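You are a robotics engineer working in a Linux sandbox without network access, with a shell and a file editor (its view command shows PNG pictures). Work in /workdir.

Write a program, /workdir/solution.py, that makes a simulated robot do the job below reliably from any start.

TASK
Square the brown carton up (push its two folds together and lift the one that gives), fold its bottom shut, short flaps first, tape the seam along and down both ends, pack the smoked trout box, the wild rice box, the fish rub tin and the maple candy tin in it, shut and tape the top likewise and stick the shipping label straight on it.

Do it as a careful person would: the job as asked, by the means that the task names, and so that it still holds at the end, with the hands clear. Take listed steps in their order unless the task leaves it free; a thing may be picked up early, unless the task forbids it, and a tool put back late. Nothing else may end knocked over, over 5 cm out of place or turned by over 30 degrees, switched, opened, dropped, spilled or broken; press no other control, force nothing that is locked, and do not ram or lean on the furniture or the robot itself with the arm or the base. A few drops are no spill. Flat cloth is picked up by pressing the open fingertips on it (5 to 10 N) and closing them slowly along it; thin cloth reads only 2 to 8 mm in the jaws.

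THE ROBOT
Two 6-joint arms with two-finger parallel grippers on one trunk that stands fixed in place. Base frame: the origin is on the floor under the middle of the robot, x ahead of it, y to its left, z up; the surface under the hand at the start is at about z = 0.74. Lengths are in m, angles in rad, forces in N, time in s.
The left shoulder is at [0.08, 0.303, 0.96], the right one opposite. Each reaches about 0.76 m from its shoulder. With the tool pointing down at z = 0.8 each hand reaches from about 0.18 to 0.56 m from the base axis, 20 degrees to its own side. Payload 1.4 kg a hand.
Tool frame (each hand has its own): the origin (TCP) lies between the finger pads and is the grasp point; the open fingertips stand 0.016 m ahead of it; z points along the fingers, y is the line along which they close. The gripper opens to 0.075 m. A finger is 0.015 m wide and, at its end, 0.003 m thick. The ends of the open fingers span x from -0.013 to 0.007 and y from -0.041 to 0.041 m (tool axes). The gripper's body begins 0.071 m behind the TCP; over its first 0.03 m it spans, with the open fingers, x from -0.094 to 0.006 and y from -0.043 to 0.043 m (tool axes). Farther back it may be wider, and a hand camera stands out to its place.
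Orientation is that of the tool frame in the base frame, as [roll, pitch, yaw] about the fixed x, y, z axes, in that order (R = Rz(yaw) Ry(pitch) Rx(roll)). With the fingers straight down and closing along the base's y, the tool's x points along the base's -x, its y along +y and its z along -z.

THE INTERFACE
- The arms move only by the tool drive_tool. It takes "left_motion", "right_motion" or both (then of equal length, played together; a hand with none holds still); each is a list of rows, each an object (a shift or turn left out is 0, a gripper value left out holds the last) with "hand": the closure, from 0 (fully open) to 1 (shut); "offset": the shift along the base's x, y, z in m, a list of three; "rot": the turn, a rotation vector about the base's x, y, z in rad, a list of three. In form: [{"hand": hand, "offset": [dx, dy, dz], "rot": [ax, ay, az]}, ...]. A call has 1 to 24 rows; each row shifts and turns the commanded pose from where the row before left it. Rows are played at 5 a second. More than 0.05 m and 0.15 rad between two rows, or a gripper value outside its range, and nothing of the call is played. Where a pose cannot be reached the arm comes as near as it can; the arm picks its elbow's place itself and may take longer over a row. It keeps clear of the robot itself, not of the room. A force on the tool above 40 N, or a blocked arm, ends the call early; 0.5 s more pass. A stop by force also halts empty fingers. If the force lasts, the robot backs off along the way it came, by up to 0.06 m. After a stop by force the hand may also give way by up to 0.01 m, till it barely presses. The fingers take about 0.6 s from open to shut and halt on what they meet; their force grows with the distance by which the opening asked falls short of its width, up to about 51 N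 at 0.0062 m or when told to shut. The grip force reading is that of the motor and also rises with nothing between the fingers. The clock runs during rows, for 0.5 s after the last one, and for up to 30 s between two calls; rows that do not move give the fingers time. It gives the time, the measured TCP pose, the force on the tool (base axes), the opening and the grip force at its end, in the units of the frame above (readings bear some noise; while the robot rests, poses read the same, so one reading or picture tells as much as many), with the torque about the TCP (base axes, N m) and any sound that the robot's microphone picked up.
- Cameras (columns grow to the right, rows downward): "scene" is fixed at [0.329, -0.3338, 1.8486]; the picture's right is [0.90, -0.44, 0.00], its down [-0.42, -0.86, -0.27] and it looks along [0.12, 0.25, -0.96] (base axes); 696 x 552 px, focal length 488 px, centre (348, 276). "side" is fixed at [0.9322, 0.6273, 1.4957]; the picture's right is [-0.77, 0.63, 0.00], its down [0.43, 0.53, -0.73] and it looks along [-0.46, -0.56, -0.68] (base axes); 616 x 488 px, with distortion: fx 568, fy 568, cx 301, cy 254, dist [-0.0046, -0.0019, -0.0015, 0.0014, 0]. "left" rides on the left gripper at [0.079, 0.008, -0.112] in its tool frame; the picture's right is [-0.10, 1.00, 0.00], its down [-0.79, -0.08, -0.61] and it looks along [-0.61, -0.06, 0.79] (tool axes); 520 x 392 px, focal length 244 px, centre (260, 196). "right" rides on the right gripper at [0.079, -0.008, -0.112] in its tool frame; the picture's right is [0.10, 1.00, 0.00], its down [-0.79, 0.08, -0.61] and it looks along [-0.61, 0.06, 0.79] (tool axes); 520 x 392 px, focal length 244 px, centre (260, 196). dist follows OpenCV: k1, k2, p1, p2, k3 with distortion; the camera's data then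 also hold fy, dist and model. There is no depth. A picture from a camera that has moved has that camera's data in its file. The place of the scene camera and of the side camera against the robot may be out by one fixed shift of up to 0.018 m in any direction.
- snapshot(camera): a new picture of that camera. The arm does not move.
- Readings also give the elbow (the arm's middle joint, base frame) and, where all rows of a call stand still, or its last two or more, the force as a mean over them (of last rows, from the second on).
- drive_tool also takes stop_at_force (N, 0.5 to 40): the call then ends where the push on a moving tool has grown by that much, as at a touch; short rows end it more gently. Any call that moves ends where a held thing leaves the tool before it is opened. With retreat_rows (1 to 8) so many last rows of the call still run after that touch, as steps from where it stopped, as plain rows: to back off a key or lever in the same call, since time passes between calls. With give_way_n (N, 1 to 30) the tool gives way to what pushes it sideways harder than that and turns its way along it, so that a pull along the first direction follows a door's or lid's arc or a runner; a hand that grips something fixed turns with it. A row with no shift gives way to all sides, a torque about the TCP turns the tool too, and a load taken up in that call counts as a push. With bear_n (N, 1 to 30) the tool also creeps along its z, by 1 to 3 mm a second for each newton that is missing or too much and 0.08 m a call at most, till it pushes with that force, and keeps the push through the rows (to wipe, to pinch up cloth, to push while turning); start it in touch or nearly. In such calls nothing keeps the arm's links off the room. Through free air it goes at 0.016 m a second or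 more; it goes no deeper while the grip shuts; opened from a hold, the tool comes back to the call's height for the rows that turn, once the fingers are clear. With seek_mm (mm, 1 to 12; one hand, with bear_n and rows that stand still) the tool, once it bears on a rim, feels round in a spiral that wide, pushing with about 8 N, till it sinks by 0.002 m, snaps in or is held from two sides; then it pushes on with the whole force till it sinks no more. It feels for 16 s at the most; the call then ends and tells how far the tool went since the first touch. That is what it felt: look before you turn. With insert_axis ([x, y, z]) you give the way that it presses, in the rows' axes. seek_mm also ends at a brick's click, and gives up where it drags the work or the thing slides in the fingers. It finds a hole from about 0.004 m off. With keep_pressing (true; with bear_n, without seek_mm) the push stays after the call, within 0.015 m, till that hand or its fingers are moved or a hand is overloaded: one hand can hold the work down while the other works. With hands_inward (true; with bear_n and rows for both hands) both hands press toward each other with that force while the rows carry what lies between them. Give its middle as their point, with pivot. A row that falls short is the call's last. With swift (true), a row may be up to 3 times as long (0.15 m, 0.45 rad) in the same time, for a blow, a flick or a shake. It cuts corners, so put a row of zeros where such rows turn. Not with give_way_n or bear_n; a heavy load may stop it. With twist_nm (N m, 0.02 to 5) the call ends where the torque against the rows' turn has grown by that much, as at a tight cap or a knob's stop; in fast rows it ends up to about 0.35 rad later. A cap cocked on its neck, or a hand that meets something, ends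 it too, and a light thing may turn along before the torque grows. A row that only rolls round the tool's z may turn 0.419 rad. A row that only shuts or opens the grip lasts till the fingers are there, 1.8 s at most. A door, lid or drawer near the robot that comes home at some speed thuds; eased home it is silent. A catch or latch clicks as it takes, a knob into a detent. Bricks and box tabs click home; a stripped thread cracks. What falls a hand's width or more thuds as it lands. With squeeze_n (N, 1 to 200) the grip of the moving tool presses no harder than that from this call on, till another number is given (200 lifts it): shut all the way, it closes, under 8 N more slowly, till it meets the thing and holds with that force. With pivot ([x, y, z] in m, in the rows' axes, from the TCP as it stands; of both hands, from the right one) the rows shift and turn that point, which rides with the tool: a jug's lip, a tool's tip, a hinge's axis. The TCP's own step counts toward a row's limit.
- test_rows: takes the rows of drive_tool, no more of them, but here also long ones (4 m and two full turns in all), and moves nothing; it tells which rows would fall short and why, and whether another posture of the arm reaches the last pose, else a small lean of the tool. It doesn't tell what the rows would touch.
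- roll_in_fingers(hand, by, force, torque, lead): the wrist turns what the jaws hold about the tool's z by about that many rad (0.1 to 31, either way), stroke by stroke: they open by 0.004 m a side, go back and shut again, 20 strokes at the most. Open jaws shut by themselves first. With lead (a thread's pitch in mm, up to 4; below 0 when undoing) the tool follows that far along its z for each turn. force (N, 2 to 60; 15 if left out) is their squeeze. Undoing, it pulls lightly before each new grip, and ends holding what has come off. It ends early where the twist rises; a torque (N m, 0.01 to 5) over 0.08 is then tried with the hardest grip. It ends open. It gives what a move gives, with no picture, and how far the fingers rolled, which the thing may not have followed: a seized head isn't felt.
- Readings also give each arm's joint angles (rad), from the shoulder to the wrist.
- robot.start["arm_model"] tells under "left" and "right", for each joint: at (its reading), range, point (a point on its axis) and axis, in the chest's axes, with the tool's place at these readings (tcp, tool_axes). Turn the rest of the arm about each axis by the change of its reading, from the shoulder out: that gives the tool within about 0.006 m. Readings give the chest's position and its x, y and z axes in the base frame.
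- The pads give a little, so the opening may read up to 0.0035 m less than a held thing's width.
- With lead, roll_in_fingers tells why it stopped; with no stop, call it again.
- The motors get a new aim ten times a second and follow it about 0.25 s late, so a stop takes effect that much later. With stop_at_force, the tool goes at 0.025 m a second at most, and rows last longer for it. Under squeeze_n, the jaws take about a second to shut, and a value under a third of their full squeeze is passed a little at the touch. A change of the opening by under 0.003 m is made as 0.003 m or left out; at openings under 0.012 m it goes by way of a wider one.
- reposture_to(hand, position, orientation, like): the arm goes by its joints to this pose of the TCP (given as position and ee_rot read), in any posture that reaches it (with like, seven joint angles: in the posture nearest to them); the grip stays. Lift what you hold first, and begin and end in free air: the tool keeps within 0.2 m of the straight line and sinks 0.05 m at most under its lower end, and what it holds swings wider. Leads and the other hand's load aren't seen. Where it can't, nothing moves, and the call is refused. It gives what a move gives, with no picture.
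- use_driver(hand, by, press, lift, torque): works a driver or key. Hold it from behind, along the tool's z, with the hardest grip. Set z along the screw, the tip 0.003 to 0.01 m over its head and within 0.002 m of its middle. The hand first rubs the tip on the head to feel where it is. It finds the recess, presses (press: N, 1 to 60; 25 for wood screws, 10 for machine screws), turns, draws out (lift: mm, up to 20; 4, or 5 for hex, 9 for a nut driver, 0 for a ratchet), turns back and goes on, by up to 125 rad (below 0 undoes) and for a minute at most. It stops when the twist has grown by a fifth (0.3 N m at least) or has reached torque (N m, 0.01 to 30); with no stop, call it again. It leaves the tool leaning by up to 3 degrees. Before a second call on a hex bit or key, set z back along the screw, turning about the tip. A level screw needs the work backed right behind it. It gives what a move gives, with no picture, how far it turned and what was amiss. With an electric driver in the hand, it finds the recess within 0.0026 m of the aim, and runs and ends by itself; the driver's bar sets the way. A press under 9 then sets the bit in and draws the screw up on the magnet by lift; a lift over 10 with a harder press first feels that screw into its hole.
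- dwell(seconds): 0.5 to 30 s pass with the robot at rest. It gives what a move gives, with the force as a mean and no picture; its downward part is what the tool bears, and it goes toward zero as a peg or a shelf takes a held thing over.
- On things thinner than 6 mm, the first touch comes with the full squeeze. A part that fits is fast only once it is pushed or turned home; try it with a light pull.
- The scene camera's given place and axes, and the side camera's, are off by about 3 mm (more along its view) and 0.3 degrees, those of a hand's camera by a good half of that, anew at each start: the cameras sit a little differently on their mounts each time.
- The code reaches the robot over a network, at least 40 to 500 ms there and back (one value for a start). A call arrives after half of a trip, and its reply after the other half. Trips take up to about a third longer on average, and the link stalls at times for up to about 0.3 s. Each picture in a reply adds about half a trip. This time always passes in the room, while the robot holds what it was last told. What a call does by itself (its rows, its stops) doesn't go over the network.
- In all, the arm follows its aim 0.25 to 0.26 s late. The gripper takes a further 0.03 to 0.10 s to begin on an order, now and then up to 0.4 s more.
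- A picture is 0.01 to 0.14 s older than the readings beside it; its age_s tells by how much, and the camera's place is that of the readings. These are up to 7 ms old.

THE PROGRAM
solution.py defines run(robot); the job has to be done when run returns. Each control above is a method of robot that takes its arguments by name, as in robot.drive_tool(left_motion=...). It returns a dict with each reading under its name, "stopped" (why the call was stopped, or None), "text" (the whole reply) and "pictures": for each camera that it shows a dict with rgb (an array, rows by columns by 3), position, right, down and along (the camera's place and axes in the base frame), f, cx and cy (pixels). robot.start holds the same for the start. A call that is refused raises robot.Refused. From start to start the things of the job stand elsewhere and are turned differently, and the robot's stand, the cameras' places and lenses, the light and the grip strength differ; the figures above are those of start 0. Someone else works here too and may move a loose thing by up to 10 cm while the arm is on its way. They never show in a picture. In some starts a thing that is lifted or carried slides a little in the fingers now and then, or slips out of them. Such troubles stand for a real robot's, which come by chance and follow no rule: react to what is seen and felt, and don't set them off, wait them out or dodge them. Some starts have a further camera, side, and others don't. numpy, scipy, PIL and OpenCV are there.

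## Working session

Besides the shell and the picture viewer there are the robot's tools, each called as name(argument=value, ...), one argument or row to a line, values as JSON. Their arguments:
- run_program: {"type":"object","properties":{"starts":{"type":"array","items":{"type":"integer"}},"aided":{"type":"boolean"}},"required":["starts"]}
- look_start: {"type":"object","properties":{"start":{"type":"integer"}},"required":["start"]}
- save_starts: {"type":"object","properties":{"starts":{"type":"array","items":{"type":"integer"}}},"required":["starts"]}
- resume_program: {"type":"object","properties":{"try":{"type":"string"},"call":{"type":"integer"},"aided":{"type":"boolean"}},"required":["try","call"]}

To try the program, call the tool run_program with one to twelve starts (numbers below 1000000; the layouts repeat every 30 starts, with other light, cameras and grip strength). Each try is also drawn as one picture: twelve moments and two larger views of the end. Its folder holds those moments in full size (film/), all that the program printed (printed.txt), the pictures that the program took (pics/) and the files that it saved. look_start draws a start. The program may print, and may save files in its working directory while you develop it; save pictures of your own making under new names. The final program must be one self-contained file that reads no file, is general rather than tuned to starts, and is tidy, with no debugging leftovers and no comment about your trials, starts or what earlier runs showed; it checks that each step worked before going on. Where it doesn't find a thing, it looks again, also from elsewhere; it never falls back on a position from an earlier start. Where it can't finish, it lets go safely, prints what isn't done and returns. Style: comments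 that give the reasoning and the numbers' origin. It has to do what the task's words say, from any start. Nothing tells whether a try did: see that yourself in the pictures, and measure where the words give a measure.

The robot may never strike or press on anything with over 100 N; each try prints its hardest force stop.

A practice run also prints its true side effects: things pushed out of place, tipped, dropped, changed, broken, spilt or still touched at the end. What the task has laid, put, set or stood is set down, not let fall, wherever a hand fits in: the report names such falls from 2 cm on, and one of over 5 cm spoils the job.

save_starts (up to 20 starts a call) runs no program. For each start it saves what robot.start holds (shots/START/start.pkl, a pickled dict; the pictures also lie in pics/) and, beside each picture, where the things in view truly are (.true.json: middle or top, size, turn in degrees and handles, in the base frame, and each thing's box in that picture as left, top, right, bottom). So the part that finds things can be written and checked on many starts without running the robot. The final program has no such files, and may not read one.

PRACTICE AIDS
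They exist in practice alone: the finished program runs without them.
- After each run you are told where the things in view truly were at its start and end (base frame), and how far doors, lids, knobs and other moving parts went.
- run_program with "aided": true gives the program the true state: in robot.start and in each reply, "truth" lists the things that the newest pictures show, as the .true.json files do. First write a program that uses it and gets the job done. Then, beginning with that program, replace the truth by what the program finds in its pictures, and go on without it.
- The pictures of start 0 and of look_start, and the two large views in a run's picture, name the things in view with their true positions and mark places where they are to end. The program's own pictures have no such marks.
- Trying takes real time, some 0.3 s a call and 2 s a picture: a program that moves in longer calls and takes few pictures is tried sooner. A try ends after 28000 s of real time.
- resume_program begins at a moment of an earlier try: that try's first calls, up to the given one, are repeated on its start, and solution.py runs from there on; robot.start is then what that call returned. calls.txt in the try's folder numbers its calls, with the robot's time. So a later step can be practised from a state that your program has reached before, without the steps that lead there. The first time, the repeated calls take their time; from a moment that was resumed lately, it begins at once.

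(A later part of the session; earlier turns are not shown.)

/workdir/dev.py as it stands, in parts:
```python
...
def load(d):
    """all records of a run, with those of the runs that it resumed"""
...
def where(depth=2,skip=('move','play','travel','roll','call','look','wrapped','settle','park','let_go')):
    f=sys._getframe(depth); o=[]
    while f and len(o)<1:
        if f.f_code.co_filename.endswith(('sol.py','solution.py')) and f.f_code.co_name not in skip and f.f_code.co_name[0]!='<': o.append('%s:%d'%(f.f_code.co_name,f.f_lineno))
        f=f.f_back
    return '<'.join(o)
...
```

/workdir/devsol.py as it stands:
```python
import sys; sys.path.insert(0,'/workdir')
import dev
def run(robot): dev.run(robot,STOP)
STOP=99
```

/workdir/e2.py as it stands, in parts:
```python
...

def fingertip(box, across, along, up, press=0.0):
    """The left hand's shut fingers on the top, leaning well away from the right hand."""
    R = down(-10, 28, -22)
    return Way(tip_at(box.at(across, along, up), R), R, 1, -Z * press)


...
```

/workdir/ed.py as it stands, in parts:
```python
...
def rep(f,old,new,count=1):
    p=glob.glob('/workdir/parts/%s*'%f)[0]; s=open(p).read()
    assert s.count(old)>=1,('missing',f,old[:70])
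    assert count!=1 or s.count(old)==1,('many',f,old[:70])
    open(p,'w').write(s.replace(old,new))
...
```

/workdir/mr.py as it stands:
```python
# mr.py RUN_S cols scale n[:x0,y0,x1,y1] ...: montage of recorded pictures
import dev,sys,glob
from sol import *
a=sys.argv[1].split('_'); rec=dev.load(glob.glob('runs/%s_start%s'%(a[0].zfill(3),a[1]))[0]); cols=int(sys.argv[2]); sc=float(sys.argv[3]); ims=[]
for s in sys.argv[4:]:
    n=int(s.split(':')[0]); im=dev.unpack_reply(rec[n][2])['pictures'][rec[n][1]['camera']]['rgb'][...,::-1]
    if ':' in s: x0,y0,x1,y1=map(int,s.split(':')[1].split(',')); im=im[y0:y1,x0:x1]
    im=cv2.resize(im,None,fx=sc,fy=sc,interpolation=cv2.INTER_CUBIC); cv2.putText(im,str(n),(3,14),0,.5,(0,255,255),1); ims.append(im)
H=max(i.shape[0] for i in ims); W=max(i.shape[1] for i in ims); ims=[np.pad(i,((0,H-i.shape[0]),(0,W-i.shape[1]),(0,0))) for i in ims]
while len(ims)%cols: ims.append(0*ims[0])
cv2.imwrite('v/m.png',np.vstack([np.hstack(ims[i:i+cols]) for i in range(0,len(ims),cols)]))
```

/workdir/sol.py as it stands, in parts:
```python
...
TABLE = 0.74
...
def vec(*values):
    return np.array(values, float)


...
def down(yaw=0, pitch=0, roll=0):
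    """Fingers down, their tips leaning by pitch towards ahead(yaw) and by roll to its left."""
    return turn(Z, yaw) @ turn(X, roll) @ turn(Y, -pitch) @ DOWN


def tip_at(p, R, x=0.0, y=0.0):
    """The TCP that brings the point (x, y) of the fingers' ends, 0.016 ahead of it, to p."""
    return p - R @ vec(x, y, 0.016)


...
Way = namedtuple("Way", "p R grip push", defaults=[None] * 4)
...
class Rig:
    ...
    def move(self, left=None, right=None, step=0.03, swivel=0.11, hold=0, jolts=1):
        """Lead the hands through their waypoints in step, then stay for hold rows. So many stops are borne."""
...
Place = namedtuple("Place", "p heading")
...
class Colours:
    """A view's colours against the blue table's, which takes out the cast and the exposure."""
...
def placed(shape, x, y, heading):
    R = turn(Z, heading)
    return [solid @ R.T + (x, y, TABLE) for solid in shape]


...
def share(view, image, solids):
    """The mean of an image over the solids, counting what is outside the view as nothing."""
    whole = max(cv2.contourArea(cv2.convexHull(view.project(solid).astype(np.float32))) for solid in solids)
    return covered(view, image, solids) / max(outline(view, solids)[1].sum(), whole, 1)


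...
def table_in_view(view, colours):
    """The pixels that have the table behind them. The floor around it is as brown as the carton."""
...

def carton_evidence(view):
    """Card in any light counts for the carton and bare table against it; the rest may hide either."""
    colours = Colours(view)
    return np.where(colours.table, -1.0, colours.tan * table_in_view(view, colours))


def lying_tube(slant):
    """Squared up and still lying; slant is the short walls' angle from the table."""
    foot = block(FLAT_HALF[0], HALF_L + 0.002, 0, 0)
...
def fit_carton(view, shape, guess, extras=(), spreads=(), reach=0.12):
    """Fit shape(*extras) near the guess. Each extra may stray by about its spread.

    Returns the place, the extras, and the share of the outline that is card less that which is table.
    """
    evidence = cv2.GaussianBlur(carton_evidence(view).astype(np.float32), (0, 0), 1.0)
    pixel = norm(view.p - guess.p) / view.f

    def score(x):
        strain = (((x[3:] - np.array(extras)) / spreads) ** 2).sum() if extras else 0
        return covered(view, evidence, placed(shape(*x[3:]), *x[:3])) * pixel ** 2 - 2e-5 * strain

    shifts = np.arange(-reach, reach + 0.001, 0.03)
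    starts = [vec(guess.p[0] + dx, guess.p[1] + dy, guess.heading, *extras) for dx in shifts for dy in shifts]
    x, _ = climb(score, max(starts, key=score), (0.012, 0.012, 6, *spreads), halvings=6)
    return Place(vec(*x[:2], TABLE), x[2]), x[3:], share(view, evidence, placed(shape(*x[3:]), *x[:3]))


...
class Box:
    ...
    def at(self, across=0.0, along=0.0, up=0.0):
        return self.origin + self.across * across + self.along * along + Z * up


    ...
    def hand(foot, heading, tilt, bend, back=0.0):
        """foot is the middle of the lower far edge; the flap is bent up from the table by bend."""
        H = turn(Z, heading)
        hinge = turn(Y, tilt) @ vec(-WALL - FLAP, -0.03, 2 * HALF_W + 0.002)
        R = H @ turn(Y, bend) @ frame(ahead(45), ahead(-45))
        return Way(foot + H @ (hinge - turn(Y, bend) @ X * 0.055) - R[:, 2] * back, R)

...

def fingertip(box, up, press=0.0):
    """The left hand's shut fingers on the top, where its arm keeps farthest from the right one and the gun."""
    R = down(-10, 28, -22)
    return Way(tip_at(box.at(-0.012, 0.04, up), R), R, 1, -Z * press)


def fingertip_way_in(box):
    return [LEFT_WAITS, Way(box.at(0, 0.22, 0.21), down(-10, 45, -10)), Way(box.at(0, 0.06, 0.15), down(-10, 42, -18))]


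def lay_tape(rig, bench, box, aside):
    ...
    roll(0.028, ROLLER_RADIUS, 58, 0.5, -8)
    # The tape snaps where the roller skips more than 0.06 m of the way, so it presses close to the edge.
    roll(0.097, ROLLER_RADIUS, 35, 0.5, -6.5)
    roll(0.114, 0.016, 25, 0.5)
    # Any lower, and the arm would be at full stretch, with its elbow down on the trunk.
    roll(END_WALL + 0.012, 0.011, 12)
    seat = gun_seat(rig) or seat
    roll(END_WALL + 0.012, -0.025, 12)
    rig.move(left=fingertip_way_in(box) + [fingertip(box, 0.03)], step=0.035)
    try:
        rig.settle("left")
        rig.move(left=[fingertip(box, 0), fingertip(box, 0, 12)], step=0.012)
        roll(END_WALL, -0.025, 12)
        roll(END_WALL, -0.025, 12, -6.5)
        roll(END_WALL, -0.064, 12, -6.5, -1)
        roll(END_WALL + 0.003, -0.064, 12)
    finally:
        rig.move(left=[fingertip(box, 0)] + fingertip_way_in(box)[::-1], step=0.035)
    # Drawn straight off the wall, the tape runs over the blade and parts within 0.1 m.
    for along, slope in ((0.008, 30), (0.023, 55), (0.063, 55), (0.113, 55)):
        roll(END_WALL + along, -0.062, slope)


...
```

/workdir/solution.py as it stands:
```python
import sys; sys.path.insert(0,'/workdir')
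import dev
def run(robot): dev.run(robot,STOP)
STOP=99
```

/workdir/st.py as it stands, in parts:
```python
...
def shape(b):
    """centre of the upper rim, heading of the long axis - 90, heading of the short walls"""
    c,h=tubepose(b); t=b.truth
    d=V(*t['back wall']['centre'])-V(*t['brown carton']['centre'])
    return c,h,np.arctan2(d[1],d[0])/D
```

```bash
cd /workdir && cat parts/40* && sed -n 1,200p parts/75*
```

```text
# ---------------------------------------------------------------- finding things

# Where a thing is: its reference point on the table and its heading.
Place = namedtuple("Place", "p heading")
Good = namedtuple("Good", "name colour length width height")
TROUT = Good("smoked trout box", "red", 0.12, 0.052, 0.028)
RICE = Good("wild rice box", "green", 0.10, 0.05, 0.036)
FISH_RUB = Good("fish rub tin", "yellow", 0.053, 0.053, 0.039)
MAPLE = Good("maple candy tin", "blue", 0.053, 0.053, 0.039)
GOODS = (TROUT, RICE, FISH_RUB, MAPLE)

# The carton: half its length and width, the height of its walls, the depth of its flaps.
HALF_L, HALF_W, WALL, FLAP = 0.11, 0.08, 0.101, 0.08
FLAT_HALF = (WALL / 2 + FLAP, HALF_L + HALF_W)

# The gun lying on its side, from its handle's middle, with x towards the roller.
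GUN_AXIS = TABLE + 0.029
ROLL, ROLLER = vec(0.131, 0.027, 0), vec(0.238, -0.033, 0)
LABEL_HEIGHT = TABLE + 0.075


def log_colours(view, blur=1.0):
    """Logarithms turn a change of light into a mere offset. The 8 calms the grain in the dark."""
    return np.log(cv2.GaussianBlur(view.rgb.astype(np.float32), (0, 0), blur) + 8)


class Colours:
    """A view's colours against the blue table's, which takes out the cast and the exposure."""

    def __init__(self, view):
        logs = log_colours(view, 0.7)
        x, y = np.meshgrid(np.linspace(0.33, 0.75, 40), np.linspace(-0.62, 0.62, 100))
        table = sample(logs, view.project(np.stack([x, y, 0 * x + TABLE], -1))).reshape(-1, 3)
        table = table[(table[:, 2] - table[:, 0] > 0.1) & (table[:, 0] > math.log(50))]
        logs -= np.median(table, 0) if len(table) else np.median(logs, (0, 1))
        warm, light = logs[..., 0] - logs[..., 2], logs.mean(-1)
        green = logs[..., 1] - (logs[..., 0] + logs[..., 2]) / 2
        self.light = light
        # Each bound lies between the two colours that it parts. Grey is at a warmth of 0.25.
        table = (np.abs(warm) < 0.13) & (np.abs(green) < 0.06) & (np.abs(light + 0.15) < 0.45)
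        # White print on blue blends to the table's colour, but only in thin lines.
        self.table = cv2.morphologyEx(table.astype(np.uint8), cv2.MORPH_OPEN, np.ones((5, 5), np.uint8)) > 0
        # Glare pales a colour but leaves its hue: red is at 5 degrees, the tape roll 30, the
        # carton 33, yellow 45, green 123 and blue -142. The table has a fullness of 0.22.
        r, g, b = np.moveaxis(np.exp(logs + vec(-0.125, 0, 0.125)), -1, 0)
        hue = np.degrees(np.arctan2(math.sqrt(3) * (g - b), 2 * r - g - b))
        full = 1 - np.minimum(np.minimum(r, g), b) / np.maximum(np.maximum(r, g), b)
        self.blue = (np.abs(hue + 142) < 20) & (full > 0.33)
        self.red = (np.abs(hue) < 17) & (full > 0.35)
        self.green = (np.abs(hue - 120) < 45) & (full > 0.12) & (light > -1.1)
        self.yellow = (np.abs(hue - 50) < 10) & (full > 0.5)
        self.tan = (np.abs(hue - 30) < 10) & (full > 0.28)
        self.orange = self.tan & (full > 0.56)
        self.brown = self.tan & ~self.orange
        self.white = (light > 0.33) & (warm < 0.48)
        self.dark = (light < -0.1) & (warm > 0.1) & (warm < 0.5) & (np.abs(green) < 0.08)


def sample(image, pixels):
    pixels = pixels.astype(np.float32)
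    return cv2.remap(image.astype(np.float32), pixels[..., 0], pixels[..., 1], cv2.INTER_LINEAR)


def block(half_x, half_y, bottom, top):
    return np.array(list(itertools.product((-half_x, half_x), (-half_y, half_y), (bottom, top))))


def drum(radius, bottom, top):
    return np.array([at_height(ahead(a) * radius, z) for a in range(0, 360, 24) for z in (bottom, top)])


def is_tin(good):
    return good.length == good.width


def shape_of(good):
    """A shape is a list of convex solids, each given by its corners."""
    if is_tin(good):
        return [drum(good.width / 2, 0, good.height)]
    return [block(good.length / 2, good.width / 2, 0, good.height)]


GUN_SHAPE = [block(0.066, 0.012, 0.016, 0.042) + X * 0.005, drum(0.055, 0.005, 0.053) + ROLL]
LABEL_SHAPE = [block(0.057, 0.038, LABEL_HEIGHT - TABLE, LABEL_HEIGHT - TABLE)]
FEEDER_PLAN = LABEL_SHAPE + [block(0.06, 0.062, 0, 0) + X * 0.026]
FLAT_SHAPE = [block(*FLAT_HALF, 0.001, 0.01)]


def placed(shape, x, y, heading):
    R = turn(Z, heading)
    return [solid @ R.T + (x, y, TABLE) for solid in shape]


def put(shape, place):
    return placed(shape, *place.p[:2], place.heading)


def outline(view, solids):
    """The solids' picture: a window of the view, and how much of each pixel in it they cover."""
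    pixels = [np.clip(view.project(solid), -2000, 2000) for solid in solids]
    size = view.rgb.shape[1::-1]
    low = np.clip(np.vstack(pixels).min(0) - 1, 0, np.subtract(size, 1)).astype(int)
    high = np.clip(np.vstack(pixels).max(0) + 3, low + 1, size).astype(int)
    mask = np.zeros((high - low)[::-1], np.uint8)
    for corners in pixels:
        cv2.fillConvexPoly(mask, cv2.convexHull(((corners - low) * 16).astype(np.int32)), 255, cv2.LINE_AA, 4)
    return np.s_[low[1]:high[1], low[0]:high[0]], mask * np.float32(1 / 255)


def covered(view, image, solids):
    window, mask = outline(view, solids)
    return float((image[window] * mask).sum())


def share(view, image, solids):
    """The mean of an image over the solids, counting what is outside the view as nothing."""
    whole = max(cv2.contourArea(cv2.convexHull(view.project(solid).astype(np.float32))) for solid in solids)
    return covered(view, image, solids) / max(outline(view, solids)[1].sum(), whole, 1)


def climb(score, start, steps, halvings=5):
    """Pattern search for a maximum, in ever smaller steps."""
    best, value = np.array(start, float), score(start)
    for size in 0.5 ** np.arange(halvings):
        for _ in range(30):
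            before = value
            for step in np.vstack([np.diag(steps), -np.diag(steps)]) * size:
                trial = score(best + step)
                if trial > value:
                    best, value = best + step, trial
            if value == before:
                break
    return best, value


def fit_shape(view, evidence, shape, seed, headings):
    """The place near seed where the shape covers most evidence, tried from several headings."""
    evidence = cv2.GaussianBlur(evidence.astype(np.float32), (0, 0), 1.0)

    def score(pose):
        return covered(view, evidence, placed(shape, *pose))

    starts = sorted(((*seed(heading)[:2], heading) for heading in headings), key=score)[-2:]
    (x, y, heading), _ = max((climb(score, start, (0.008, 0.008, 6)) for start in starts), key=lambda r: r[1])
    return Place(vec(x, y, TABLE), heading)


def blobs(view, mask, z, least, gap=0.012):
    """The middles at height z of a mask's patches on the table, largest first. least is in m2."""
    pixel = norm(view.p - view.on_plane(view.centre, z)) / view.f
    near = cv2.dilate(mask.astype(np.uint8), np.ones((int(gap / pixel) + 1,) * 2, np.uint8))
    count, labels = cv2.connectedComponents(near)
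    points = view.on_plane(np.c_[columns, rows], z)
    inside = (np.abs(points[:, 0] - 0.5) < 0.33) & (np.abs(points[:, 1]) < 0.8)
    points, labels = points[inside], labels[rows, columns][inside]
    areas = np.bincount(labels, (np.linalg.norm(points - view.p, axis=1) / view.f) ** 2, count)
    return [points[labels == k].mean(0) for k in np.argsort(-areas) if areas[k] > least]


def evidence_of(colours, good):
    """The print and the lid's rim count a little; what belongs to other things counts against."""
    return np.where(getattr(colours, good.colour), 1,
                    np.where(colours.table | colours.brown, -1, np.where(colours.dark, 0, 0.6)))


def spot_good(view, good, gun, shapes=None):
    colours = Colours(view)
    own, evidence = getattr(colours, good.colour), evidence_of(colours, good)
    for shape in shapes or [shape_of(good)]:
        headings = [0] if is_tin(good) and not shapes else range(0, 180, 15)
        for middle in blobs(view, own, TABLE + shape[0][:, 2].max() * 0.8, 0.0003)[:5]:
            place = fit_shape(view, evidence, shape, lambda _: middle, headings)
            solids = put(shape, place)
            if (share(view, own, solids) > 0.15 and share(view, evidence, solids) > 0.5
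                    and not (good == MAPLE and belongs_to_gun(view, colours, place, gun))):
                return place
    return None


def postures(good):
    """The good's shape lying flat, on its side and on its end. In the last two its thickness is along y."""
    centred = shape_of(good)[0] - Z * good.height / 2
    return [[centred[:, axes] + Z * tall / 2]
            for axes, tall in (((0, 1, 2), good.height), ((0, 2, 1), good.width), ((1, 2, 0), good.length))]


def posture_of(views, good, near):
    """How tall a good stands, and where. One view alone would not tell."""
    areas = []
    for view in views:
        colours = Colours(view)
        others = np.any([getattr(colours, other.colour) for other in GOODS if other != good], 0)
        areas.append(np.where(others, -1, evidence_of(colours, good)) * (norm(view.p - near) / view.f) ** 2)
    starts = list(itertools.product(*(at + vec(-0.03, 0, 0.03) for at in near[:2]), range(0, 180, 30)))
    fits = []
    for shape in postures(good):
        def score(pose):
            return sum(covered(view, area, placed(shape, *pose)) for view, area in zip(views, areas))

        fits += [(*climb(score, start, (0.008, 0.008, 6)), shape) for start in sorted(starts, key=score)[-2:]]
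    (x, y, heading), _, (solid,) = max(fits, key=lambda fit: fit[1])
    return solid[:, 2].max(), Place(vec(x, y, TABLE), heading)


def belongs_to_gun(view, colours, place, gun):
    """The gun is as blue as the maple tin. But its hub lies in the roll, and its handle is longer."""
    tin, = shape_of(MAPLE)
    inner, outer = put([tin], place), put([tin * (1.7, 1.7, 1)], place)
    local = turn(Z, -gun.heading) @ (place.p - gun.p)
    return (norm(local - ROLL) < 0.06 or abs(local[0]) < 0.08 and abs(local[1]) < 0.025
            or share(view, colours.orange, outer) > 0.12
            or covered(view, colours.blue, outer) > 1.3 * covered(view, colours.blue, inner))


def spot_gun(view):
    """By the blue hub in its roll of tape, and the blue handle beside that."""
    colours = Colours(view)
    evidence = np.where(colours.orange | colours.blue, 1, np.where(colours.table, -1, np.where(colours.brown, 0, 0.3)))
    fits = []
    for middle in blobs(view, colours.blue, TABLE + 0.055, 0.0008, gap=0.002)[:5]:
        if share(view, colours.tan, placed([drum(0.052, 0.053, 0.053)], *middle[:2], 0)) > 0.2:
            place = fit_shape(view, evidence, GUN_SHAPE, lambda h: middle - turn(Z, h) @ ROLL, range(-180, 180, 6))
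            handle, roll, hub = put(GUN_SHAPE + [drum(0.028, 0.055, 0.055) + ROLL], place)
            if (share(view, colours.blue, [handle]) > 0.15 and share(view, colours.table, [handle]) < 0.25
                    and share(view, colours.tan | colours.blue, [roll]) > 0.6 and share(view, colours.blue, [hub]) > 0.3):
                fits.append((share(view, evidence, [roll]), place))
    return max(fits, key=lambda fit: fit[0])[1] if fits else None


def spot_label(view):
    """Its heading points along it away from the robot: the end that stands out is the near one."""
    colours = Colours(view)
    for middle in blobs(view, colours.white, LABEL_HEIGHT, 0.003, gap=0.004)[:6]:
        # Close the print, which is thinner than 12 mm.
        size = int(0.012 * view.f / norm(middle - view.p)) // 2 * 2 + 1
        paper = cv2.morphologyEx(colours.white.astype(np.uint8), cv2.MORPH_CLOSE, np.ones((size, size), np.uint8))
        place = fit_shape(view, paper * 2.0 - 1, LABEL_SHAPE, lambda _: middle, range(-90, 90, 15))
        inner, outer = (put([LABEL_SHAPE[0] * (k, k, 1)], place) for k in (1, 1.4))
        # It is the one white patch of just its size that has the black feeder around it.
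        if (share(view, paper, inner) > 0.85 and covered(view, paper, outer) < 1.12 * covered(view, paper, inner)
                and share(view, colours.dark, outer) > 0.12):
            return Place(place.p, wrap(place.heading, 180))
    return None


def table_in_view(view, colours):
    """The pixels that have the table behind them. The floor around it is as brown as the carton."""
    mask = np.zeros(colours.table.shape, np.uint8)
    patches, count = ndimage.label(colours.table)
    if count:
        sizes = np.bincount(patches[colours.table])
        rows, columns = np.nonzero(sizes[patches] > 0.05 * sizes.max())
        cv2.fillConvexPoly(mask, cv2.convexHull(np.c_[columns, rows].astype(np.int32)), 1)
    return mask > 0


def spot_flat(view):
    """The flat carton's middle, headed so that its short upper panel is on the left."""
    colours = Colours(view)
    card = colours.brown & table_in_view(view, colours)
    evidence = np.where(colours.table, -1, card)
    solid = cv2.erode(card.astype(np.uint8), np.ones((7, 7), np.uint8)) > 0
    for middle in blobs(view, solid, TABLE + 0.01, 0.02)[:2]:
        place = fit_shape(view, evidence, FLAT_SHAPE, lambda _: middle, range(-90, 90, 10))
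        if share(view, evidence, put(FLAT_SHAPE, place)) > 0.5:
            # The slots between the upper flaps are dark lines 0.03 m to the left of the middle.
            def slots(heading):
                grid = np.array([[(x, y, 0.01) for x in (-0.115, -0.1, -0.085, -0.07, 0.07, 0.085, 0.1, 0.115)]
                                 for y in np.arange(0.02, 0.041, 0.001)])
                lines = sample(colours.light, view.project(placed([grid], *place.p[:2], heading)[0]))
                return (lines - np.median(lines, 0)).mean(1).min()

            return Place(place.p, wrap(min((place.heading, place.heading + 180), key=slots)))
    return None


# ---------------------------------------------------------------- folding the flaps

# Heights of the long flaps' hinges: bottom up on its top flaps, and upright on its taped bottom.
RIM_UPSIDE_DOWN = TABLE + FLAP + WALL + 0.0005
RIM_UPRIGHT = TABLE + WALL + 0.0015
CARD = 0.003


class Flap:
    """A flap and the hand that works it. Angles count from upright, inwards."""

    def __init__(self, box, name, hand, pitch, shift=0.0):
        self.box, self.short = box, name in SIDE
        self.inward = ahead(box.heading + {"left": -90, "right": 90, "near": 0, "far": 180}[name])
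        self.axis = np.cross(Z, self.inward)
        if self.short:  # these hinge one thickness lower, to lie under the long ones
            self.hinge, self.R = box.at(up=-CARD) - self.inward * HALF_L, down(box.heading, pitch)
        else:
            self.hinge = box.at(along=shift) - self.inward * HALF_W
            self.R = down(box.heading - 90 * SIDE[hand], pitch)

    def pinch(self, grip, up=0.0, angle=0.0, skew=0.0):
        Q = turn(self.axis, angle)
        return Way(self.hinge + Q @ Z * 0.063 + Z * up, turn(Z, skew) @ Q @ self.R, grip, ZERO)

    def push(self, angle, lean, radius, force=0.0, up=0.0, opening=0.055):
        """The outer finger's pad on the flap. The other finger must be far enough off to let it turn."""
        Q, R = turn(self.axis, angle), turn(self.axis, -lean) @ self.R
        normal = Q @ self.inward
        p = tip_at(self.hinge + Q @ Z * radius - normal * CARD + Z * up, R, y=-np.sign(R[:, 1] @ self.inward) * opening / 2)
        if not self.short:
            normal = turn(self.axis, min(angle + 5, 90)) @ self.inward
        return Way(p, R, closure(opening), normal * force)

    def under(self, arm):
        """The flap's angle as the outer finger on it shows it, and that finger's distance from the hinge."""
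        p, R = arm.pose()
        pad = p + R @ vec(0, -np.sign(R[:, 1] @ self.inward) * arm.opening / 2, 0.016) - self.hinge
        inward = pad @ self.inward + CARD
        return math.degrees(math.atan2(inward, pad[2])), math.hypot(inward, pad[2])

    def astride(self, up, opening, outside, press=0.0):
        """Astride the wall, the outer pad that far outside the hinge."""
        R = down(self.box.heading, 10)
        p = self.hinge + self.inward * (opening / 2 - outside) + Z * up - self.box.across * 0.018
        return Way(tip_at(p, R), R, closure(opening), -Z * press)


def see_open(rig, guess, rim, angles=(0, 0, 0, 0), least=0.55):
    """The standing carton's place, and its short walls' turn out of square. Angles are as in standing()."""
    place, extras, match = fit_carton(rig.look(), lambda *e: standing(rim, e[:4], e[4]), guess,
                                      (*angles, 0), (5, 5, 5, 5, 8))
    if match < least:
        raise Failed("the carton does not stand open")
    return place, extras[4]


def see_shut(rig, guess, top):
    place, _, match = fit_carton(rig.look(), lambda: shut(top), guess)
    if match < 0.3:
        raise Failed("the shut carton is not to be seen")
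    return place


def carry_by_flaps(rig, bench, rim, goal):
    """Pinch both short flaps and draw the carton to the goal. That squares its walls, too.

    The fingers close in line with the flaps and turn them square afterwards: turned beforehand,
    they would slide along the flaps and swing the long walls round instead.
    """
    def pinches(place, skew, grip, up=0.0):
        box = Box(place, rim)
        return {hand: Flap(box, hand, hand, pitch).pinch(grip, up, skew=skew) for hand, pitch in (("left", 30), ("right", 20))}

    for _ in range(3):
        rig.park(*SIDE)
        seen = place, skew = see_open(rig, bench.carton, rim)
        above = pinches(*seen, 0.2, 0.09)
        rig.travel(**{hand: arm.swing(arm.raised(*above[hand][:3])) for hand, arm in rig.arms.items()})
        rig.move(**pinches(*seen, 0.2, 0.045))
        rig.settle(*SIDE)
        if still_there(rig, standing(rim, (0,) * 4, skew), place):
            rig.move(**pinches(*seen, 0.2), step=0.02)
            rig.move(**pinches(*seen, 1))
            if all(map(has_card, rig.arms.values())):
                over = -0.1 * skew  # the creases spring back by about that much
                rig.move(**pinches(goal, over, 1, 0.003), step=0.015, swivel=0.05)
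                rig.move(**pinches(goal, over, 1))
                rig.settle(*SIDE)
                bench.carton = goal
                return
            rig.move(**pinches(*seen, 0.2))
        rig.move(**{hand: arm.rise(rim + 0.15) for hand, arm in rig.arms.items()})
    raise Failed("the short flaps could not be pinched")


# Angle, the hand's lean, the pad's distance from the hinge, and the force that the crease needs.
SHORT_FOLD = ((0, 5, 0.062, 0), (15, 10, 0.062, 1.5), (30, 14, 0.062, 2.5), (45, 18, 0.062, 3), (60, 20, 0.062, 3),
              (75, 20, 0.062, 3), (90, 20, 0.06, 3), (105, 18, 0.058, 3.5), (120, 12, 0.056, 4))


def fold_short_flaps(rig, box):
    """From the pinch of both. Ends with the left hand holding its flap down, astride the near one.

    A long flap jams on a short one that stands up at all, and a flap springs back to 0.6 of the
    angle it was held at. There is one hand to hold a short flap down, so the other flap is folded
    to 155 degrees, by squeezing it against its wall, and then stays under the rim.
    """
    left, right = Flap(box, "left", "left", 30), Flap(box, "right", "right", 20)

    def back_off(arm, flap, up):
        return [flap.push(100, 15, 0.056), flap.push(80, 15, 0.056), arm.raised(*flap.push(70, 10, 0.058, up=up)[:3])]

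    rig.move(left=left.pinch(1, angle=-6), right=right.push(*SHORT_FOLD[0]))
    rig.move(right=[right.push(*row) for row in SHORT_FOLD], step=0.012, hold=8)
    rig.move(right=back_off(rig.right, right, 0.03) + [right.astride(0.045, 0.075, 0.014)], step=0.02)
    rig.settle("right")
    # The fingers narrow on the way down, or the inner one would get past the flap's edge and jam.
    rig.move(right=[right.astride(-0.02, 0.075, 0.016, 3), right.astride(-0.0415, 0.062, 0.013, 3)], step=0.015)
    rig.move(right=[right.astride(-0.0415, opening, outside, 2) for opening, outside
                    in ((0.054, 0.011), (0.044, 0.008), (0.033, 0.005), (0.0235, 0.003))], step=0.005)

    R = down(box.heading - 90, 55)

    def hold(up, outside, press=0.0, back=0.0):
        p = box.at(-HALF_W - 0.004 - outside + 0.035 / 2, 0.068 + back, up)
        return Way(tip_at(p, R, 0.002), R, closure(0.035), -Z * press)

    rig.move(left=left.push(*SHORT_FOLD[0]))
    rig.move(left=[left.push(*row) for row in (*SHORT_FOLD, (130, 8, 0.056, 4.5))], step=0.012, hold=15)
    rig.move(left=back_off(rig.left, left, 0.07) + [hold(0.1, 0.012, back=0.06)], step=0.025)
    rig.settle("left")
    rig.move(left=[hold(0.045, 0.012), hold(0.02, 0.008), hold(-0.006, 0.004, 4), hold(-0.006, 0, 4)], step=0.012)
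    rig.move(right=[right.astride(-0.04, 0.045, 0.008), right.astride(-0.035, 0.07, 0.014), right.astride(0.03, 0.07, 0.014),
                    rig.right.raised(*right.astride(0.1, 0.07, 0.014)[:3])], step=0.02)


def see_while_held(rig, bench, rim, near, far):
    """The carton slides a little under each fold. The left arm hides up to half of it."""
    rig.park("right")
    bench.carton, _ = see_open(rig, bench.carton, rim, (near, far, 95, 95), least=0.25)
    return Box(bench.carton, rim)


class LongFlap(Flap):
    """A long crease yields at 0.42 N m, from 35 degrees on. Pressed flat, it rests at 54."""

    REST = 54
    ANGLES = (0, 8, 15, 25, 40, 60, 75, 90)

    def __init__(self, box, name):
        if name == "far":
            super().__init__(box, name, "right", 50)
            self.hand, self.opening = "right", 0.05
            self.leans, self.forces = (-30, -28, -26, -23, -18, -9, -4, 0), (0, 3.5, 5, 6.3, 7.3, 7.3, 7.3, 9)
        else:  # it needs more at first, while it rubs over the left short flap
            super().__init__(box, name, "left", 45, 0.04)
            self.hand, self.opening = "left", 0.06
            self.leans, self.forces = (5, 8, 10, 14, 22, 25, 25, 25), (0, 4, 7, 9, 9, 8, 8, 10)

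    def pad(self, angle, force=0.0, up=0.0):
        return self.push(angle, np.interp(angle, self.ANGLES, self.leans), 0.062, force, up, self.opening)

    def press_over(self, rig, rest, with_counter):
        """Push it flat from the angle at which it rests, and return the angle at which it then rests.

        The push keeps 15 degrees ahead of the flap. With a fixed plan the soft arm would run the
        finger off the edge where the crease is weak, and down to the hinge where it is strong.
        """
        arm, angle, radius, extra, reached = rig.arms[self.hand], rest - 7, 0.062, 0.0, 0.0
        for _ in range(13):
            goal = max(angle + 15, 8) if angle < 65 else 90
            force = np.interp(goal - max(rest, 0), self.ANGLES, self.forces) * 0.062 / np.clip(radius, 0.05, 0.07)
            rig.move(**with_counter(self.pad(goal, force + extra)), step=0.012)
            angle, radius = self.under(arm)
            if radius > FLAP + 0.002 or angle > min(goal + 40, 100):  # the finger is off the flap
                break
            if goal == 90 and angle > 68:
                rig.move(**{self.hand: Way()}, hold=10)  # a crease takes 2 s to keep its angle
                for way in (self.pad(70, 4), self.pad(50), self.pad(50, up=0.03)):
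                    rig.move(**with_counter(way), step=0.015)
                return self.REST
            # Push harder while it lags, and stop that at once when it runs ahead.
            reached, extra = angle, extra if angle < goal + 8 else min(extra, 0)
            extra = np.clip(extra + np.clip((goal - angle) / 8, -1, 1), -1.5, 3.5)
        rig.move(**with_counter(Way(arm.pose()[0], push=ZERO)))
        return max(rest, 0.5 * reached)


def fold_far_flap(rig, box, rest):
    """The right hand pushes it down while the left one keeps the carton from sliding.

    The push aims a little towards the other hand's hold, so that the pair of forces does not
    turn the carton.
    """
    far = LongFlap(box, "far")

    def with_counter(way):
        push = way.push - box.along * 0.3 * (way.push @ box.across)
        return {"left": Way(push=-4 * Z - 0.8 * at_height(push, 0)), "right": way._replace(push=push)}
```

```bash
cd /workdir && cat ed.py mk rp.py rpo.sh stopat.sh; which pyflakes pylint mypy flake8; ./py -c "import pyflakes" ; ./py -c "import pylint"
```

```text
# edit helper: rep('file prefix', old, new)
import glob
def rep(f,old,new,count=1):
    p=glob.glob('/workdir/parts/%s*'%f)[0]; s=open(p).read()
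    assert s.count(old)>=1,('missing',f,old[:70])
    assert count!=1 or s.count(old)==1,('many',f,old[:70])
    open(p,'w').write(s.replace(old,new))
def between(f,a,b,new):
    """replace from the start of a up to the start of b"""
    p=glob.glob('/workdir/parts/%s*'%f)[0]; s=open(p).read(); i=s.index(a); j=s.index(b,i) if b else len(s)
    open(p,'w').write(s[:i]+new+s[j:])
#!/bin/bash
cd /workdir; cat parts/*.py > sol.py; python3 -m pyflakes sol.py 2>/dev/null; python3 -c "import sol"
# rp.py RUN[_startS] [N]: replay offline with the current sol.py up to the first changed call (or N); prepares resume/S.pkl; log in v/rp.log
import dev,sys,glob,pickle,os
a=sys.argv[1].split('_'); d=glob.glob('/workdir/runs/%s_start%s'%(a[0].zfill(3),a[1] if a[1:] else '*'))[0]; s=d.split('_start')[1]
rec=dev.load(d); N=int(sys.argv[2]) if sys.argv[2:] else max(rec)
if sys.argv[3:]: dev.TOL[0]=float(sys.argv[3])
dev.LOG[0]='/workdir/v/rp%s.log'%s; open(dev.LOG[0],'w'); ck='/workdir/resume/ck%s.pkl'%s
if os.path.exists(ck): os.remove(ck)
px=dev.Proxy(None,rec,N)
try: dev.go(px,save=ck); print('program ended at',px.n)
except dev.Diverged:
    import traceback; print('stops in',' '.join('%s:%d'%(f.name,f.lineno) for f in traceback.extract_tb(sys.exc_info()[2]) if f.filename.endswith('sol.py')))
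pickle.dump((d,px.n,ck if os.path.exists(ck) else None),open('/workdir/resume/%s.pkl'%s,'wb')); print(os.path.basename(d),'n',px.n,'of',max(rec),'-> resume call',rec[px.n][2].get('real',px.n))
#!/bin/bash
# rpo.sh OLD_SOL RUN_S N : checkpoint made with the old code, then checked with the present one from there
cp $1 sol.py; ./py rp.py $2 $3 9; ./mk
./py - <<P
import dev,pickle,sys,traceback
s='$2'.split('_')[1]; d,n,ck=pickle.load(open('/workdir/resume/%s.pkl'%s,'rb')); dev.TOL[0]=9; dev.LOG[0]='/workdir/v/rp%s.log'%s
px=dev.Proxy(None,dev.load(d),n)
try: dev.go(px,ck); print('program ended at',px.n)
except dev.Diverged: print('new code stops at',px.n,'in',' '.join('%s:%d'%(f.name,f.lineno) for f in traceback.extract_tb(sys.exc_info()[2]) if f.filename.endswith('sol.py')))
P
#!/bin/bash
sed "s/^STOP=.*/STOP=$1/" devsol.py > solution.pywhich: no pyflakes in (/usr/local/sbin:/usr/local/bin:/usr/sbin:/usr/bin:/sbin:/bin)
which: no pylint in (/usr/local/sbin:/usr/local/bin:/usr/sbin:/usr/bin:/sbin:/bin)
which: no mypy in (/usr/local/sbin:/usr/local/bin:/usr/sbin:/usr/bin:/sbin:/bin)
which: no flake8 in (/usr/local/sbin:/usr/local/bin:/usr/sbin:/usr/bin:/sbin:/bin)
Traceback (most recent call last):
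  File "<string>", line 1, in <module>
    import pyflakes
ModuleNotFoundError: No module named 'pyflakes'
Traceback (most recent call last):
  File "<string>", line 1, in <module>
    import pylint
ModuleNotFoundError: No module named 'pylint'
```

```bash
cd /workdir && cat > chk.py <<'E'
# static checks: argument counts, undefined and unused names, long lines
import ast,inspect,builtins,sys,importlib,re,symtable
import sol
src=open('/workdir/sol.py').read(); tree=ast.parse(src)
methods={}
for n,c in vars(sol).items():
    if inspect.isclass(c) and c.__module__=='sol':
        for m,f in vars(c).items():
            if inspect.isfunction(f) and not m.startswith('_'): methods.setdefault(m,[]).append(f)
def sig_of(fd):
    a=fd.args; P=inspect.Parameter; ps=[]
    nd=len(a.args)-len(a.defaults)
    for i,x in enumerate(a.args): ps.append(P(x.arg,P.POSITIONAL_OR_KEYWORD,default=P.empty if i<nd else 0))
    if a.vararg: ps.append(P(a.vararg.arg,P.VAR_POSITIONAL))
    for x,d in zip(a.kwonlyargs,a.kw_defaults): ps.append(P(x.arg,P.KEYWORD_ONLY,default=P.empty if d is None else 0))
    if a.kwarg: ps.append(P(a.kwarg.arg,P.VAR_KEYWORD))
    return inspect.Signature(ps)
def walk(node,local):
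    if isinstance(node,ast.FunctionDef):
        local=dict(local)
        for x in node.args.args: local[x.arg]=None
        for s in ast.walk(node):
            if isinstance(s,ast.Name) and isinstance(s.ctx,ast.Store): local[s.id]=None
        for s in ast.walk(node):
            if isinstance(s,ast.FunctionDef) and s is not node: local[s.name]=sig_of(s)
    if isinstance(node,ast.Call):
        sigs=None; pre=0
        if isinstance(node.func,ast.Name):
            n=node.func.id
            if n in local: sigs=[local[n]] if local[n] else None
            elif n in vars(sol) and getattr(vars(sol)[n],'__module__','')=='sol': sigs=[inspect.signature(vars(sol)[n])]
        elif isinstance(node.func,ast.Attribute) and node.func.attr in methods and not (isinstance(node.func.value,ast.Name) and node.func.value.id in('np','cv2','math')):
            sigs=[inspect.signature(f) for f in methods[node.func.attr]]; pre=1
        if sigs:
            star=any(isinstance(a,ast.Starred) for a in node.args) or any(k.arg is None for k in node.keywords)
            ok=False
            for s in sigs:
                try: (s.bind_partial if star else s.bind)(*[0]*(pre+sum(not isinstance(a,ast.Starred) for a in node.args)),**{k.arg:0 for k in node.keywords if k.arg}); ok=True
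                except TypeError as e: err=e
            if not ok: print('ARGS',node.lineno,ast.unparse(node)[:90],err)
    for c in ast.iter_child_nodes(node): walk(c,local)
walk(tree,{})
def scan(t):
    for s in t.get_symbols():
        n=s.get_name()
        if s.is_global() and s.is_referenced() and n not in vars(sol) and not hasattr(builtins,n): print('UNDEFINED',n,'in',t.get_name())
    for c in t.get_children(): scan(c)
scan(symtable.symtable(src,'sol','exec'))
if sys.argv[1:]:
    for n in list(vars(sol))+list(methods):
        if not n.startswith('_') and len(re.findall(r'\b%s\b'%n,src))<2: print('UNUSED',n)
    for f in ast.walk(tree):
        if isinstance(f,ast.FunctionDef):
            st={s.id for s in ast.walk(f) if isinstance(s,ast.Name) and isinstance(s.ctx,ast.Store)}|{a.arg for a in f.args.args}
            ld={s.id for s in ast.walk(f) if isinstance(s,ast.Name) and isinstance(s.ctx,ast.Load)}
            for n in st-ld-{'_','self'}: print('unused local',n,'in',f.name)
    print('long lines',sum(len(l)>120 for l in src.split('\n')),'max',max(map(len,src.split('\n'))))
E
cat > mk <<'E'
#!/bin/bash
cd /workdir; cat parts/*.py > sol.py; ./py chk.py $1
E
./mk all
./py - <<'E'
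from ed import *
rep('80','''def fingertip(box, up, press=0.0):
    """The left hand's shut fingers on the top, where its arm keeps farthest from the right one and the gun."""
    R = down(-10, 28, -22)
    return Way(tip_at(box.at(-0.012, 0.04, up), R), R, 1, -Z * press)
''','''def fingertip(box, across, along, up, press=0.0):
    """The left hand's shut fingers on the top, leaning away from the right hand."""
    R = down(-10, 28, -22)
    return Way(tip_at(box.at(across, along, up), R), R, 1, -Z * press)
''')
rep('80','''    rig.move(left=fingertip_way_in(box) + [fingertip(box, 0.03)], step=0.035)
''','''    steady = (box, -0.012, 0.04)  # where the left arm keeps farthest from the right one and the gun
    rig.move(left=fingertip_way_in(box) + [fingertip(*steady, 0.03)], step=0.035)
''')
rep('80','[fingertip(box, 0), fingertip(box, 0, 12)]','[fingertip(*steady, 0), fingertip(*steady, 0, 12)]')
rep('80','[fingertip(box, 0)] +','[fingertip(*steady, 0)] +')
E
echo ---; ./mk; grep -n "fit_carton\|see_open\|see_shut\|see_lying" sol.py
```

```text
---
955:def fit_carton(view, shape, guess, extras=(), spreads=(), reach=0.12):
1531:def see_lying(rig, guess):
1537:    place, (slant,), match = fit_carton(rig.look(), lying_tube, guess, (80,), (12,))
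1545:            bench.carton, _ = see_lying(rig, Place(bench.flat.p + ahead(bench.flat.heading + 90) * HALF_W, bench.flat.heading))
1563:        tube, slant = see_lying(rig, bench.carton)
1644:def see_open(rig, guess, rim, angles=(0, 0, 0, 0), least=0.55):
1646:    place, extras, match = fit_carton(rig.look(), lambda *e: standing(rim, e[:4], e[4]), guess,
1653:def see_shut(rig, guess, top):
1654:    place, _, match = fit_carton(rig.look(), lambda: shut(top), guess)
1672:        seen = place, skew = see_open(rig, bench.carton, rim)
1736:    bench.carton, _ = see_open(rig, bench.carton, rim, (near, far, 95, 95), least=0.25)
1843:        bench.carton = see_shut(rig, bench.carton, rim + CARD)
2072:        bench.carton = see_shut(rig, bench.carton, rim + CARD)
2115:        start = see_shut(rig, bench.carton, RIM_UPSIDE_DOWN + CARD)
2158:        bench.carton, _ = see_open(rig, bench.carton, RIM_UPRIGHT)
2188:            bench.carton, _ = see_open(rig, bench.carton, RIM_UPRIGHT)
2255:        bench.carton = see_shut(rig, bench.carton, top)
2299:    box = Box(see_shut(rig, bench.carton, top), TABLE + 0.05)Traceback (most recent call last):
  File "/workdir/chk.py", line 42, in <module>
    walk(tree,{})
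    ~~~~^^^^^^^^^
  File "/workdir/chk.py", line 41, in walk
    for c in ast.iter_child_nodes(node): walk(c,local)
                                         ~~~~^^^^^^^^^
  File "/workdir/chk.py", line 41, in walk
    for c in ast.iter_child_nodes(node): walk(c,local)
                                         ~~~~^^^^^^^^^
  File "/workdir/chk.py", line 41, in walk
    for c in ast.iter_child_nodes(node): walk(c,local)
                                         ~~~~^^^^^^^^^
  [Previous line repeated 3 more times]
  File "/workdir/chk.py", line 31, in walk
    elif n in vars(sol) and getattr(vars(sol)[n],'__module__','')=='sol': sigs=[inspect.signature(vars(sol)[n])]
                                                                                ~~~~~~~~~~~~~~~~~^^^^^^^^^^^^^^
    return Signature.from_callable(obj, follow_wrapped=follow_wrapped,
           ~~~~~~~~~~~~~~~~~~~~~~~^^^^^^^^^^^^^^^^^^^^^^^^^^^^^^^^^^^^
                                   globals=globals, locals=locals, eval_str=eval_str)
                                   ^^^^^^^^^^^^^^^^^^^^^^^^^^^^^^^^^^^^^^^^^^^^^^^^^^
    return _signature_from_callable(obj, sigcls=cls,
                                    follow_wrapper_chains=follow_wrapped,
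                                    globals=globals, locals=locals, eval_str=eval_str)
    raise ValueError(
        'no signature found for builtin type {!r}'.format(obj))
ValueError: no signature found for builtin type <class 'sol.Failed'>
Traceback (most recent call last):
  File "/workdir/chk.py", line 42, in <module>
    walk(tree,{})
    ~~~~^^^^^^^^^
  File "/workdir/chk.py", line 41, in walk
    for c in ast.iter_child_nodes(node): walk(c,local)
                                         ~~~~^^^^^^^^^
  File "/workdir/chk.py", line 41, in walk
    for c in ast.iter_child_nodes(node): walk(c,local)
                                         ~~~~^^^^^^^^^
  File "/workdir/chk.py", line 41, in walk
    for c in ast.iter_child_nodes(node): walk(c,local)
                                         ~~~~^^^^^^^^^
  File "/workdir/chk.py", line 31, in walk
    elif n in vars(sol) and getattr(vars(sol)[n],'__module__','')=='sol': sigs=[inspect.signature(vars(sol)[n])]
                                                                                ~~~~~~~~~~~~~~~~~^^^^^^^^^^^^^^
ValueError: no signature found for builtin type <class 'sol.Failed'>
```

```bash
cd /workdir && sed -i "s/elif n in vars(sol) and getattr(vars(sol)\[n\],'__module__','')=='sol':/elif n in vars(sol) and n not in('Failed','Stopped','Dropped') and getattr(vars(sol)[n],'__module__','')=='sol':/" chk.py && ./mk all
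./py - <<'E'
from ed import *
rep('45','''def carton_evidence(view):
    """Card in any light counts for the carton and bare table against it; the rest may hide either."""
    colours = Colours(view)
    return np.where(colours.table, -1.0, colours.tan * table_in_view(view, colours))


''','')
rep('45','''    Returns the place, the extras, and the share of the outline that is card less that which is table.
    """
    evidence = cv2.GaussianBlur(carton_evidence(view).astype(np.float32), (0, 0), 1.0)
''','''    Card in any light counts for the carton and bare table against it; the rest may hide either.
    Returns the place, the extras, and the mean count over the part that is seen against the table.
    """
    colours = Colours(view)
    on_table = table_in_view(view, colours)
    evidence = cv2.GaussianBlur(np.where(colours.table, -1, colours.tan & on_table).astype(np.float32), (0, 0), 1.0)
''')
rep('45','''    return Place(vec(*x[:2], TABLE), x[2]), x[3:], share(view, evidence, placed(shape(*x[3:]), *x[:3]))
''','''    solids = placed(shape(*x[3:]), *x[:3])
    match = share(view, evidence, solids) / max(share(view, on_table, solids), 0.5)
    return Place(vec(*x[:2], TABLE), x[2]), x[3:], match
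''')
E
./mk; grep -n carton_evidence *.py | head; ./py rp.py 111_89 154 9; tail -5 v/rp89.log; ./py mr.py 111_89 1 1 154
```

```text
UNDEFINED x in top
UNDEFINED y in top
unused local view in table_in_view
long lines 23 max 142
UNDEFINED x in top
UNDEFINED y in top
stops in shut_bottom:2079 fold_shut:1851 carry_by_flaps:1673 travel:408 move:346 play:390 call:318
111_start89 n 154 of 156 -> resume call 154
152 287s stand_up:1587 R[0,-2,-2 r1 w37.8] 
== 4 fold its bottom shut (call 152, 287 s)
153 293s carry_by_flaps:1670 R[-1,0,0 r1 w37.8]  
154  = fit_carton (410,27 h-0.8 (0 -2.03 0.156 -5.78 -5) 0.717) T 
154 293s carry_by_flaps:1673 L[-252,443,-75 r85 w0.0] D513 R[-250,-496,-72 r72 w37.8] D558 
```

```bash
cd /workdir && grep -n "def top" sol.py; sed -i 's/def table_in_view(view, colours)/def table_in_view(colours)/; s/table_in_view(view, colours)/table_in_view(colours)/' parts/*.py; grep -n "table_in_view" parts/*; ./mk; ./py rp.py 111_61 9999 9 2>&1 | tail -3; tail -5 v/rp61.log; cat parts/90*
```

```text
parts/40_vision.py:247:def table_in_view(colours):
parts/40_vision.py:261:    card = colours.brown & table_in_view(colours)
parts/45_carton_vision.py:32:    on_table = table_in_view(colours)
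UNDEFINED x in top
UNDEFINED y in top
    s.real=rec[upto][2].get('real',upto) if rec else 0; s.truth={}; s.time=0; s.note(s.start)
           ~~~^^^^^^
KeyError: 9999
# ---------------------------------------------------------------- the job

STEPS = (("lay the tape gun ready", lay_gun_ready), ("make room", clear_table),
         ("square the carton up", square_up), ("stand it bottom up", stand_up),
         ("fold its bottom shut", shut_bottom), ("tape its bottom", tape_bottom),
         ("turn it upright", turn_over), ("pack the goods", pack),
         ("fold its top shut", shut_top), ("tape its top", tape_top),
         ("stick the label on", stick_label), ("put the tape gun back", put_gun_back))


def withdraw(rig):
    """Set down what a hand still carries where it was taken, and bring both hands clear."""
    for hand, arm in rig.arms.items():
        try:
            if arm.origin:
                rig.move(**{hand: arm.rise(1.05)})
                set_down(rig, hand, *arm.origin, 0.075)
            else:
                let_go(rig, hand, max(arm.opening, 0.03))
                rig.move(**{hand: arm.rise(1.05)})
            rig.park(hand)
        except Failed as trouble:
            print(f"The {hand} hand could not be brought clear: {trouble}.")


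def run(robot):
    rig, done = Rig(robot), 0
    try:
        bench = survey(rig)
        for _, step in STEPS:
            step(rig, bench)
            done += 1
        rig.park(*SIDE)
        print("The carton is packed, taped and labelled.")
    except Exception as trouble:  # whatever it was, the hands are not left holding things
        print(f"Stopped because {trouble}. Not done: {'; '.join(name for name, _ in STEPS[done:])}.")
        withdraw(rig)
```

```bash
cd /workdir && grep -n "for x, y in\|for x in\|for y in" sol.py | head; ./py rp.py 111_61 "" 2>&1 | tail -1; ./py - <<'E'
import dev,glob
d=glob.glob('/workdir/runs/111_start61')[0]; rec=dev.load(d); print(max(rec))
E
tail -12 runs/111_start61/log.txt
```

```text
109:GRIPPER = [vec(x, y, -0.071) for x in (-0.094, 0.006) for y in (-0.043, 0.043)]  # its body's corners
916:                grid = np.array([[(x, y, 0.01) for x in (-0.115, -0.1, -0.085, -0.07, 0.07, 0.085, 0.1, 0.115)]
917:                                 for y in np.arange(0.02, 0.041, 0.001)])
983:    others = [vec(x, y * SIDE[hand], TABLE) for x, y in ((0.45, 0.45), (0.3, 0.35), (0.6, 0.3), (0.35, 0.6))]
1184:    discs = [(x, y, 0.008) for x in (-0.01, 0.015) for y in (-0.042, 0.042)]
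1199:    return [(x, 0, good.width * (0.5 if is_tin(good) else 0.6)) for x in (-reach, 0, reach)]
1371:        lands_on = [(x, 0, good.width / 2) for x in (0.04, tall - 0.01)]
ValueError: invalid literal for int() with base 10: ''
632
626  = still_there True 
627  = share stick_label 0.151
628 1290s stick_label:2275* R[-4,0,-1 r2 w0.3] c 452,-108,792 h4.4 t90 w92 B[- 92 90 90] T[90 94 90 90] Lb 416,-118,908 y4 t39 
629 1290s stick_label:2275* R[1,0,-1 r1 w0.3] c 452,-108,792 h4.4 t90 w92 B[- 92 90 90] T[90 94 90 90] Lb 421,-118,909 y3 t39 
630 1293s stick_label:2277 R[3,-1,2 r1 w0.3]  B[90 92 90 90] T[90 94 90 90] Lb 424,-116,858 y4 t12 
%s (call %d, %.0f s)'%(k,name,px.n,px.time)); step(rig,bench)
                                                             ~~~~^^^^^^^^^^^
  File "/workdir/sol.py", line 2278, in stick_label
    rig.move(left=rig.left.swing(LEFT_WAITS) + fingertip_way_in(box) + [fingertip(box, across, 0.028, 0.03)], step=0.035)
                                                                        ~~~~~~~~~^^^^^^^^^^^^^^^^^^^^^^^^^^
TypeError: fingertip() takes from 2 to 3 positional arguments but 4 were given
```

```bash
cd /workdir && sed -i "s/and not hasattr(builtins,n): print/and not hasattr(builtins,n) and not (t.get_name()=='top' and len(n)==1): print/" chk.py && ./mk && ./py rp.py 111_61 630 9 | tail -2; ./py rp.py 111_89 154 9 | tail -1; ./stopat.sh 99
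```

```text
stops in stick_label:2278 move:346 play:390 call:318
111_start61 n 630 of 632 -> resume call 630
111_start89 n 154 of 156 -> resume call 154
```

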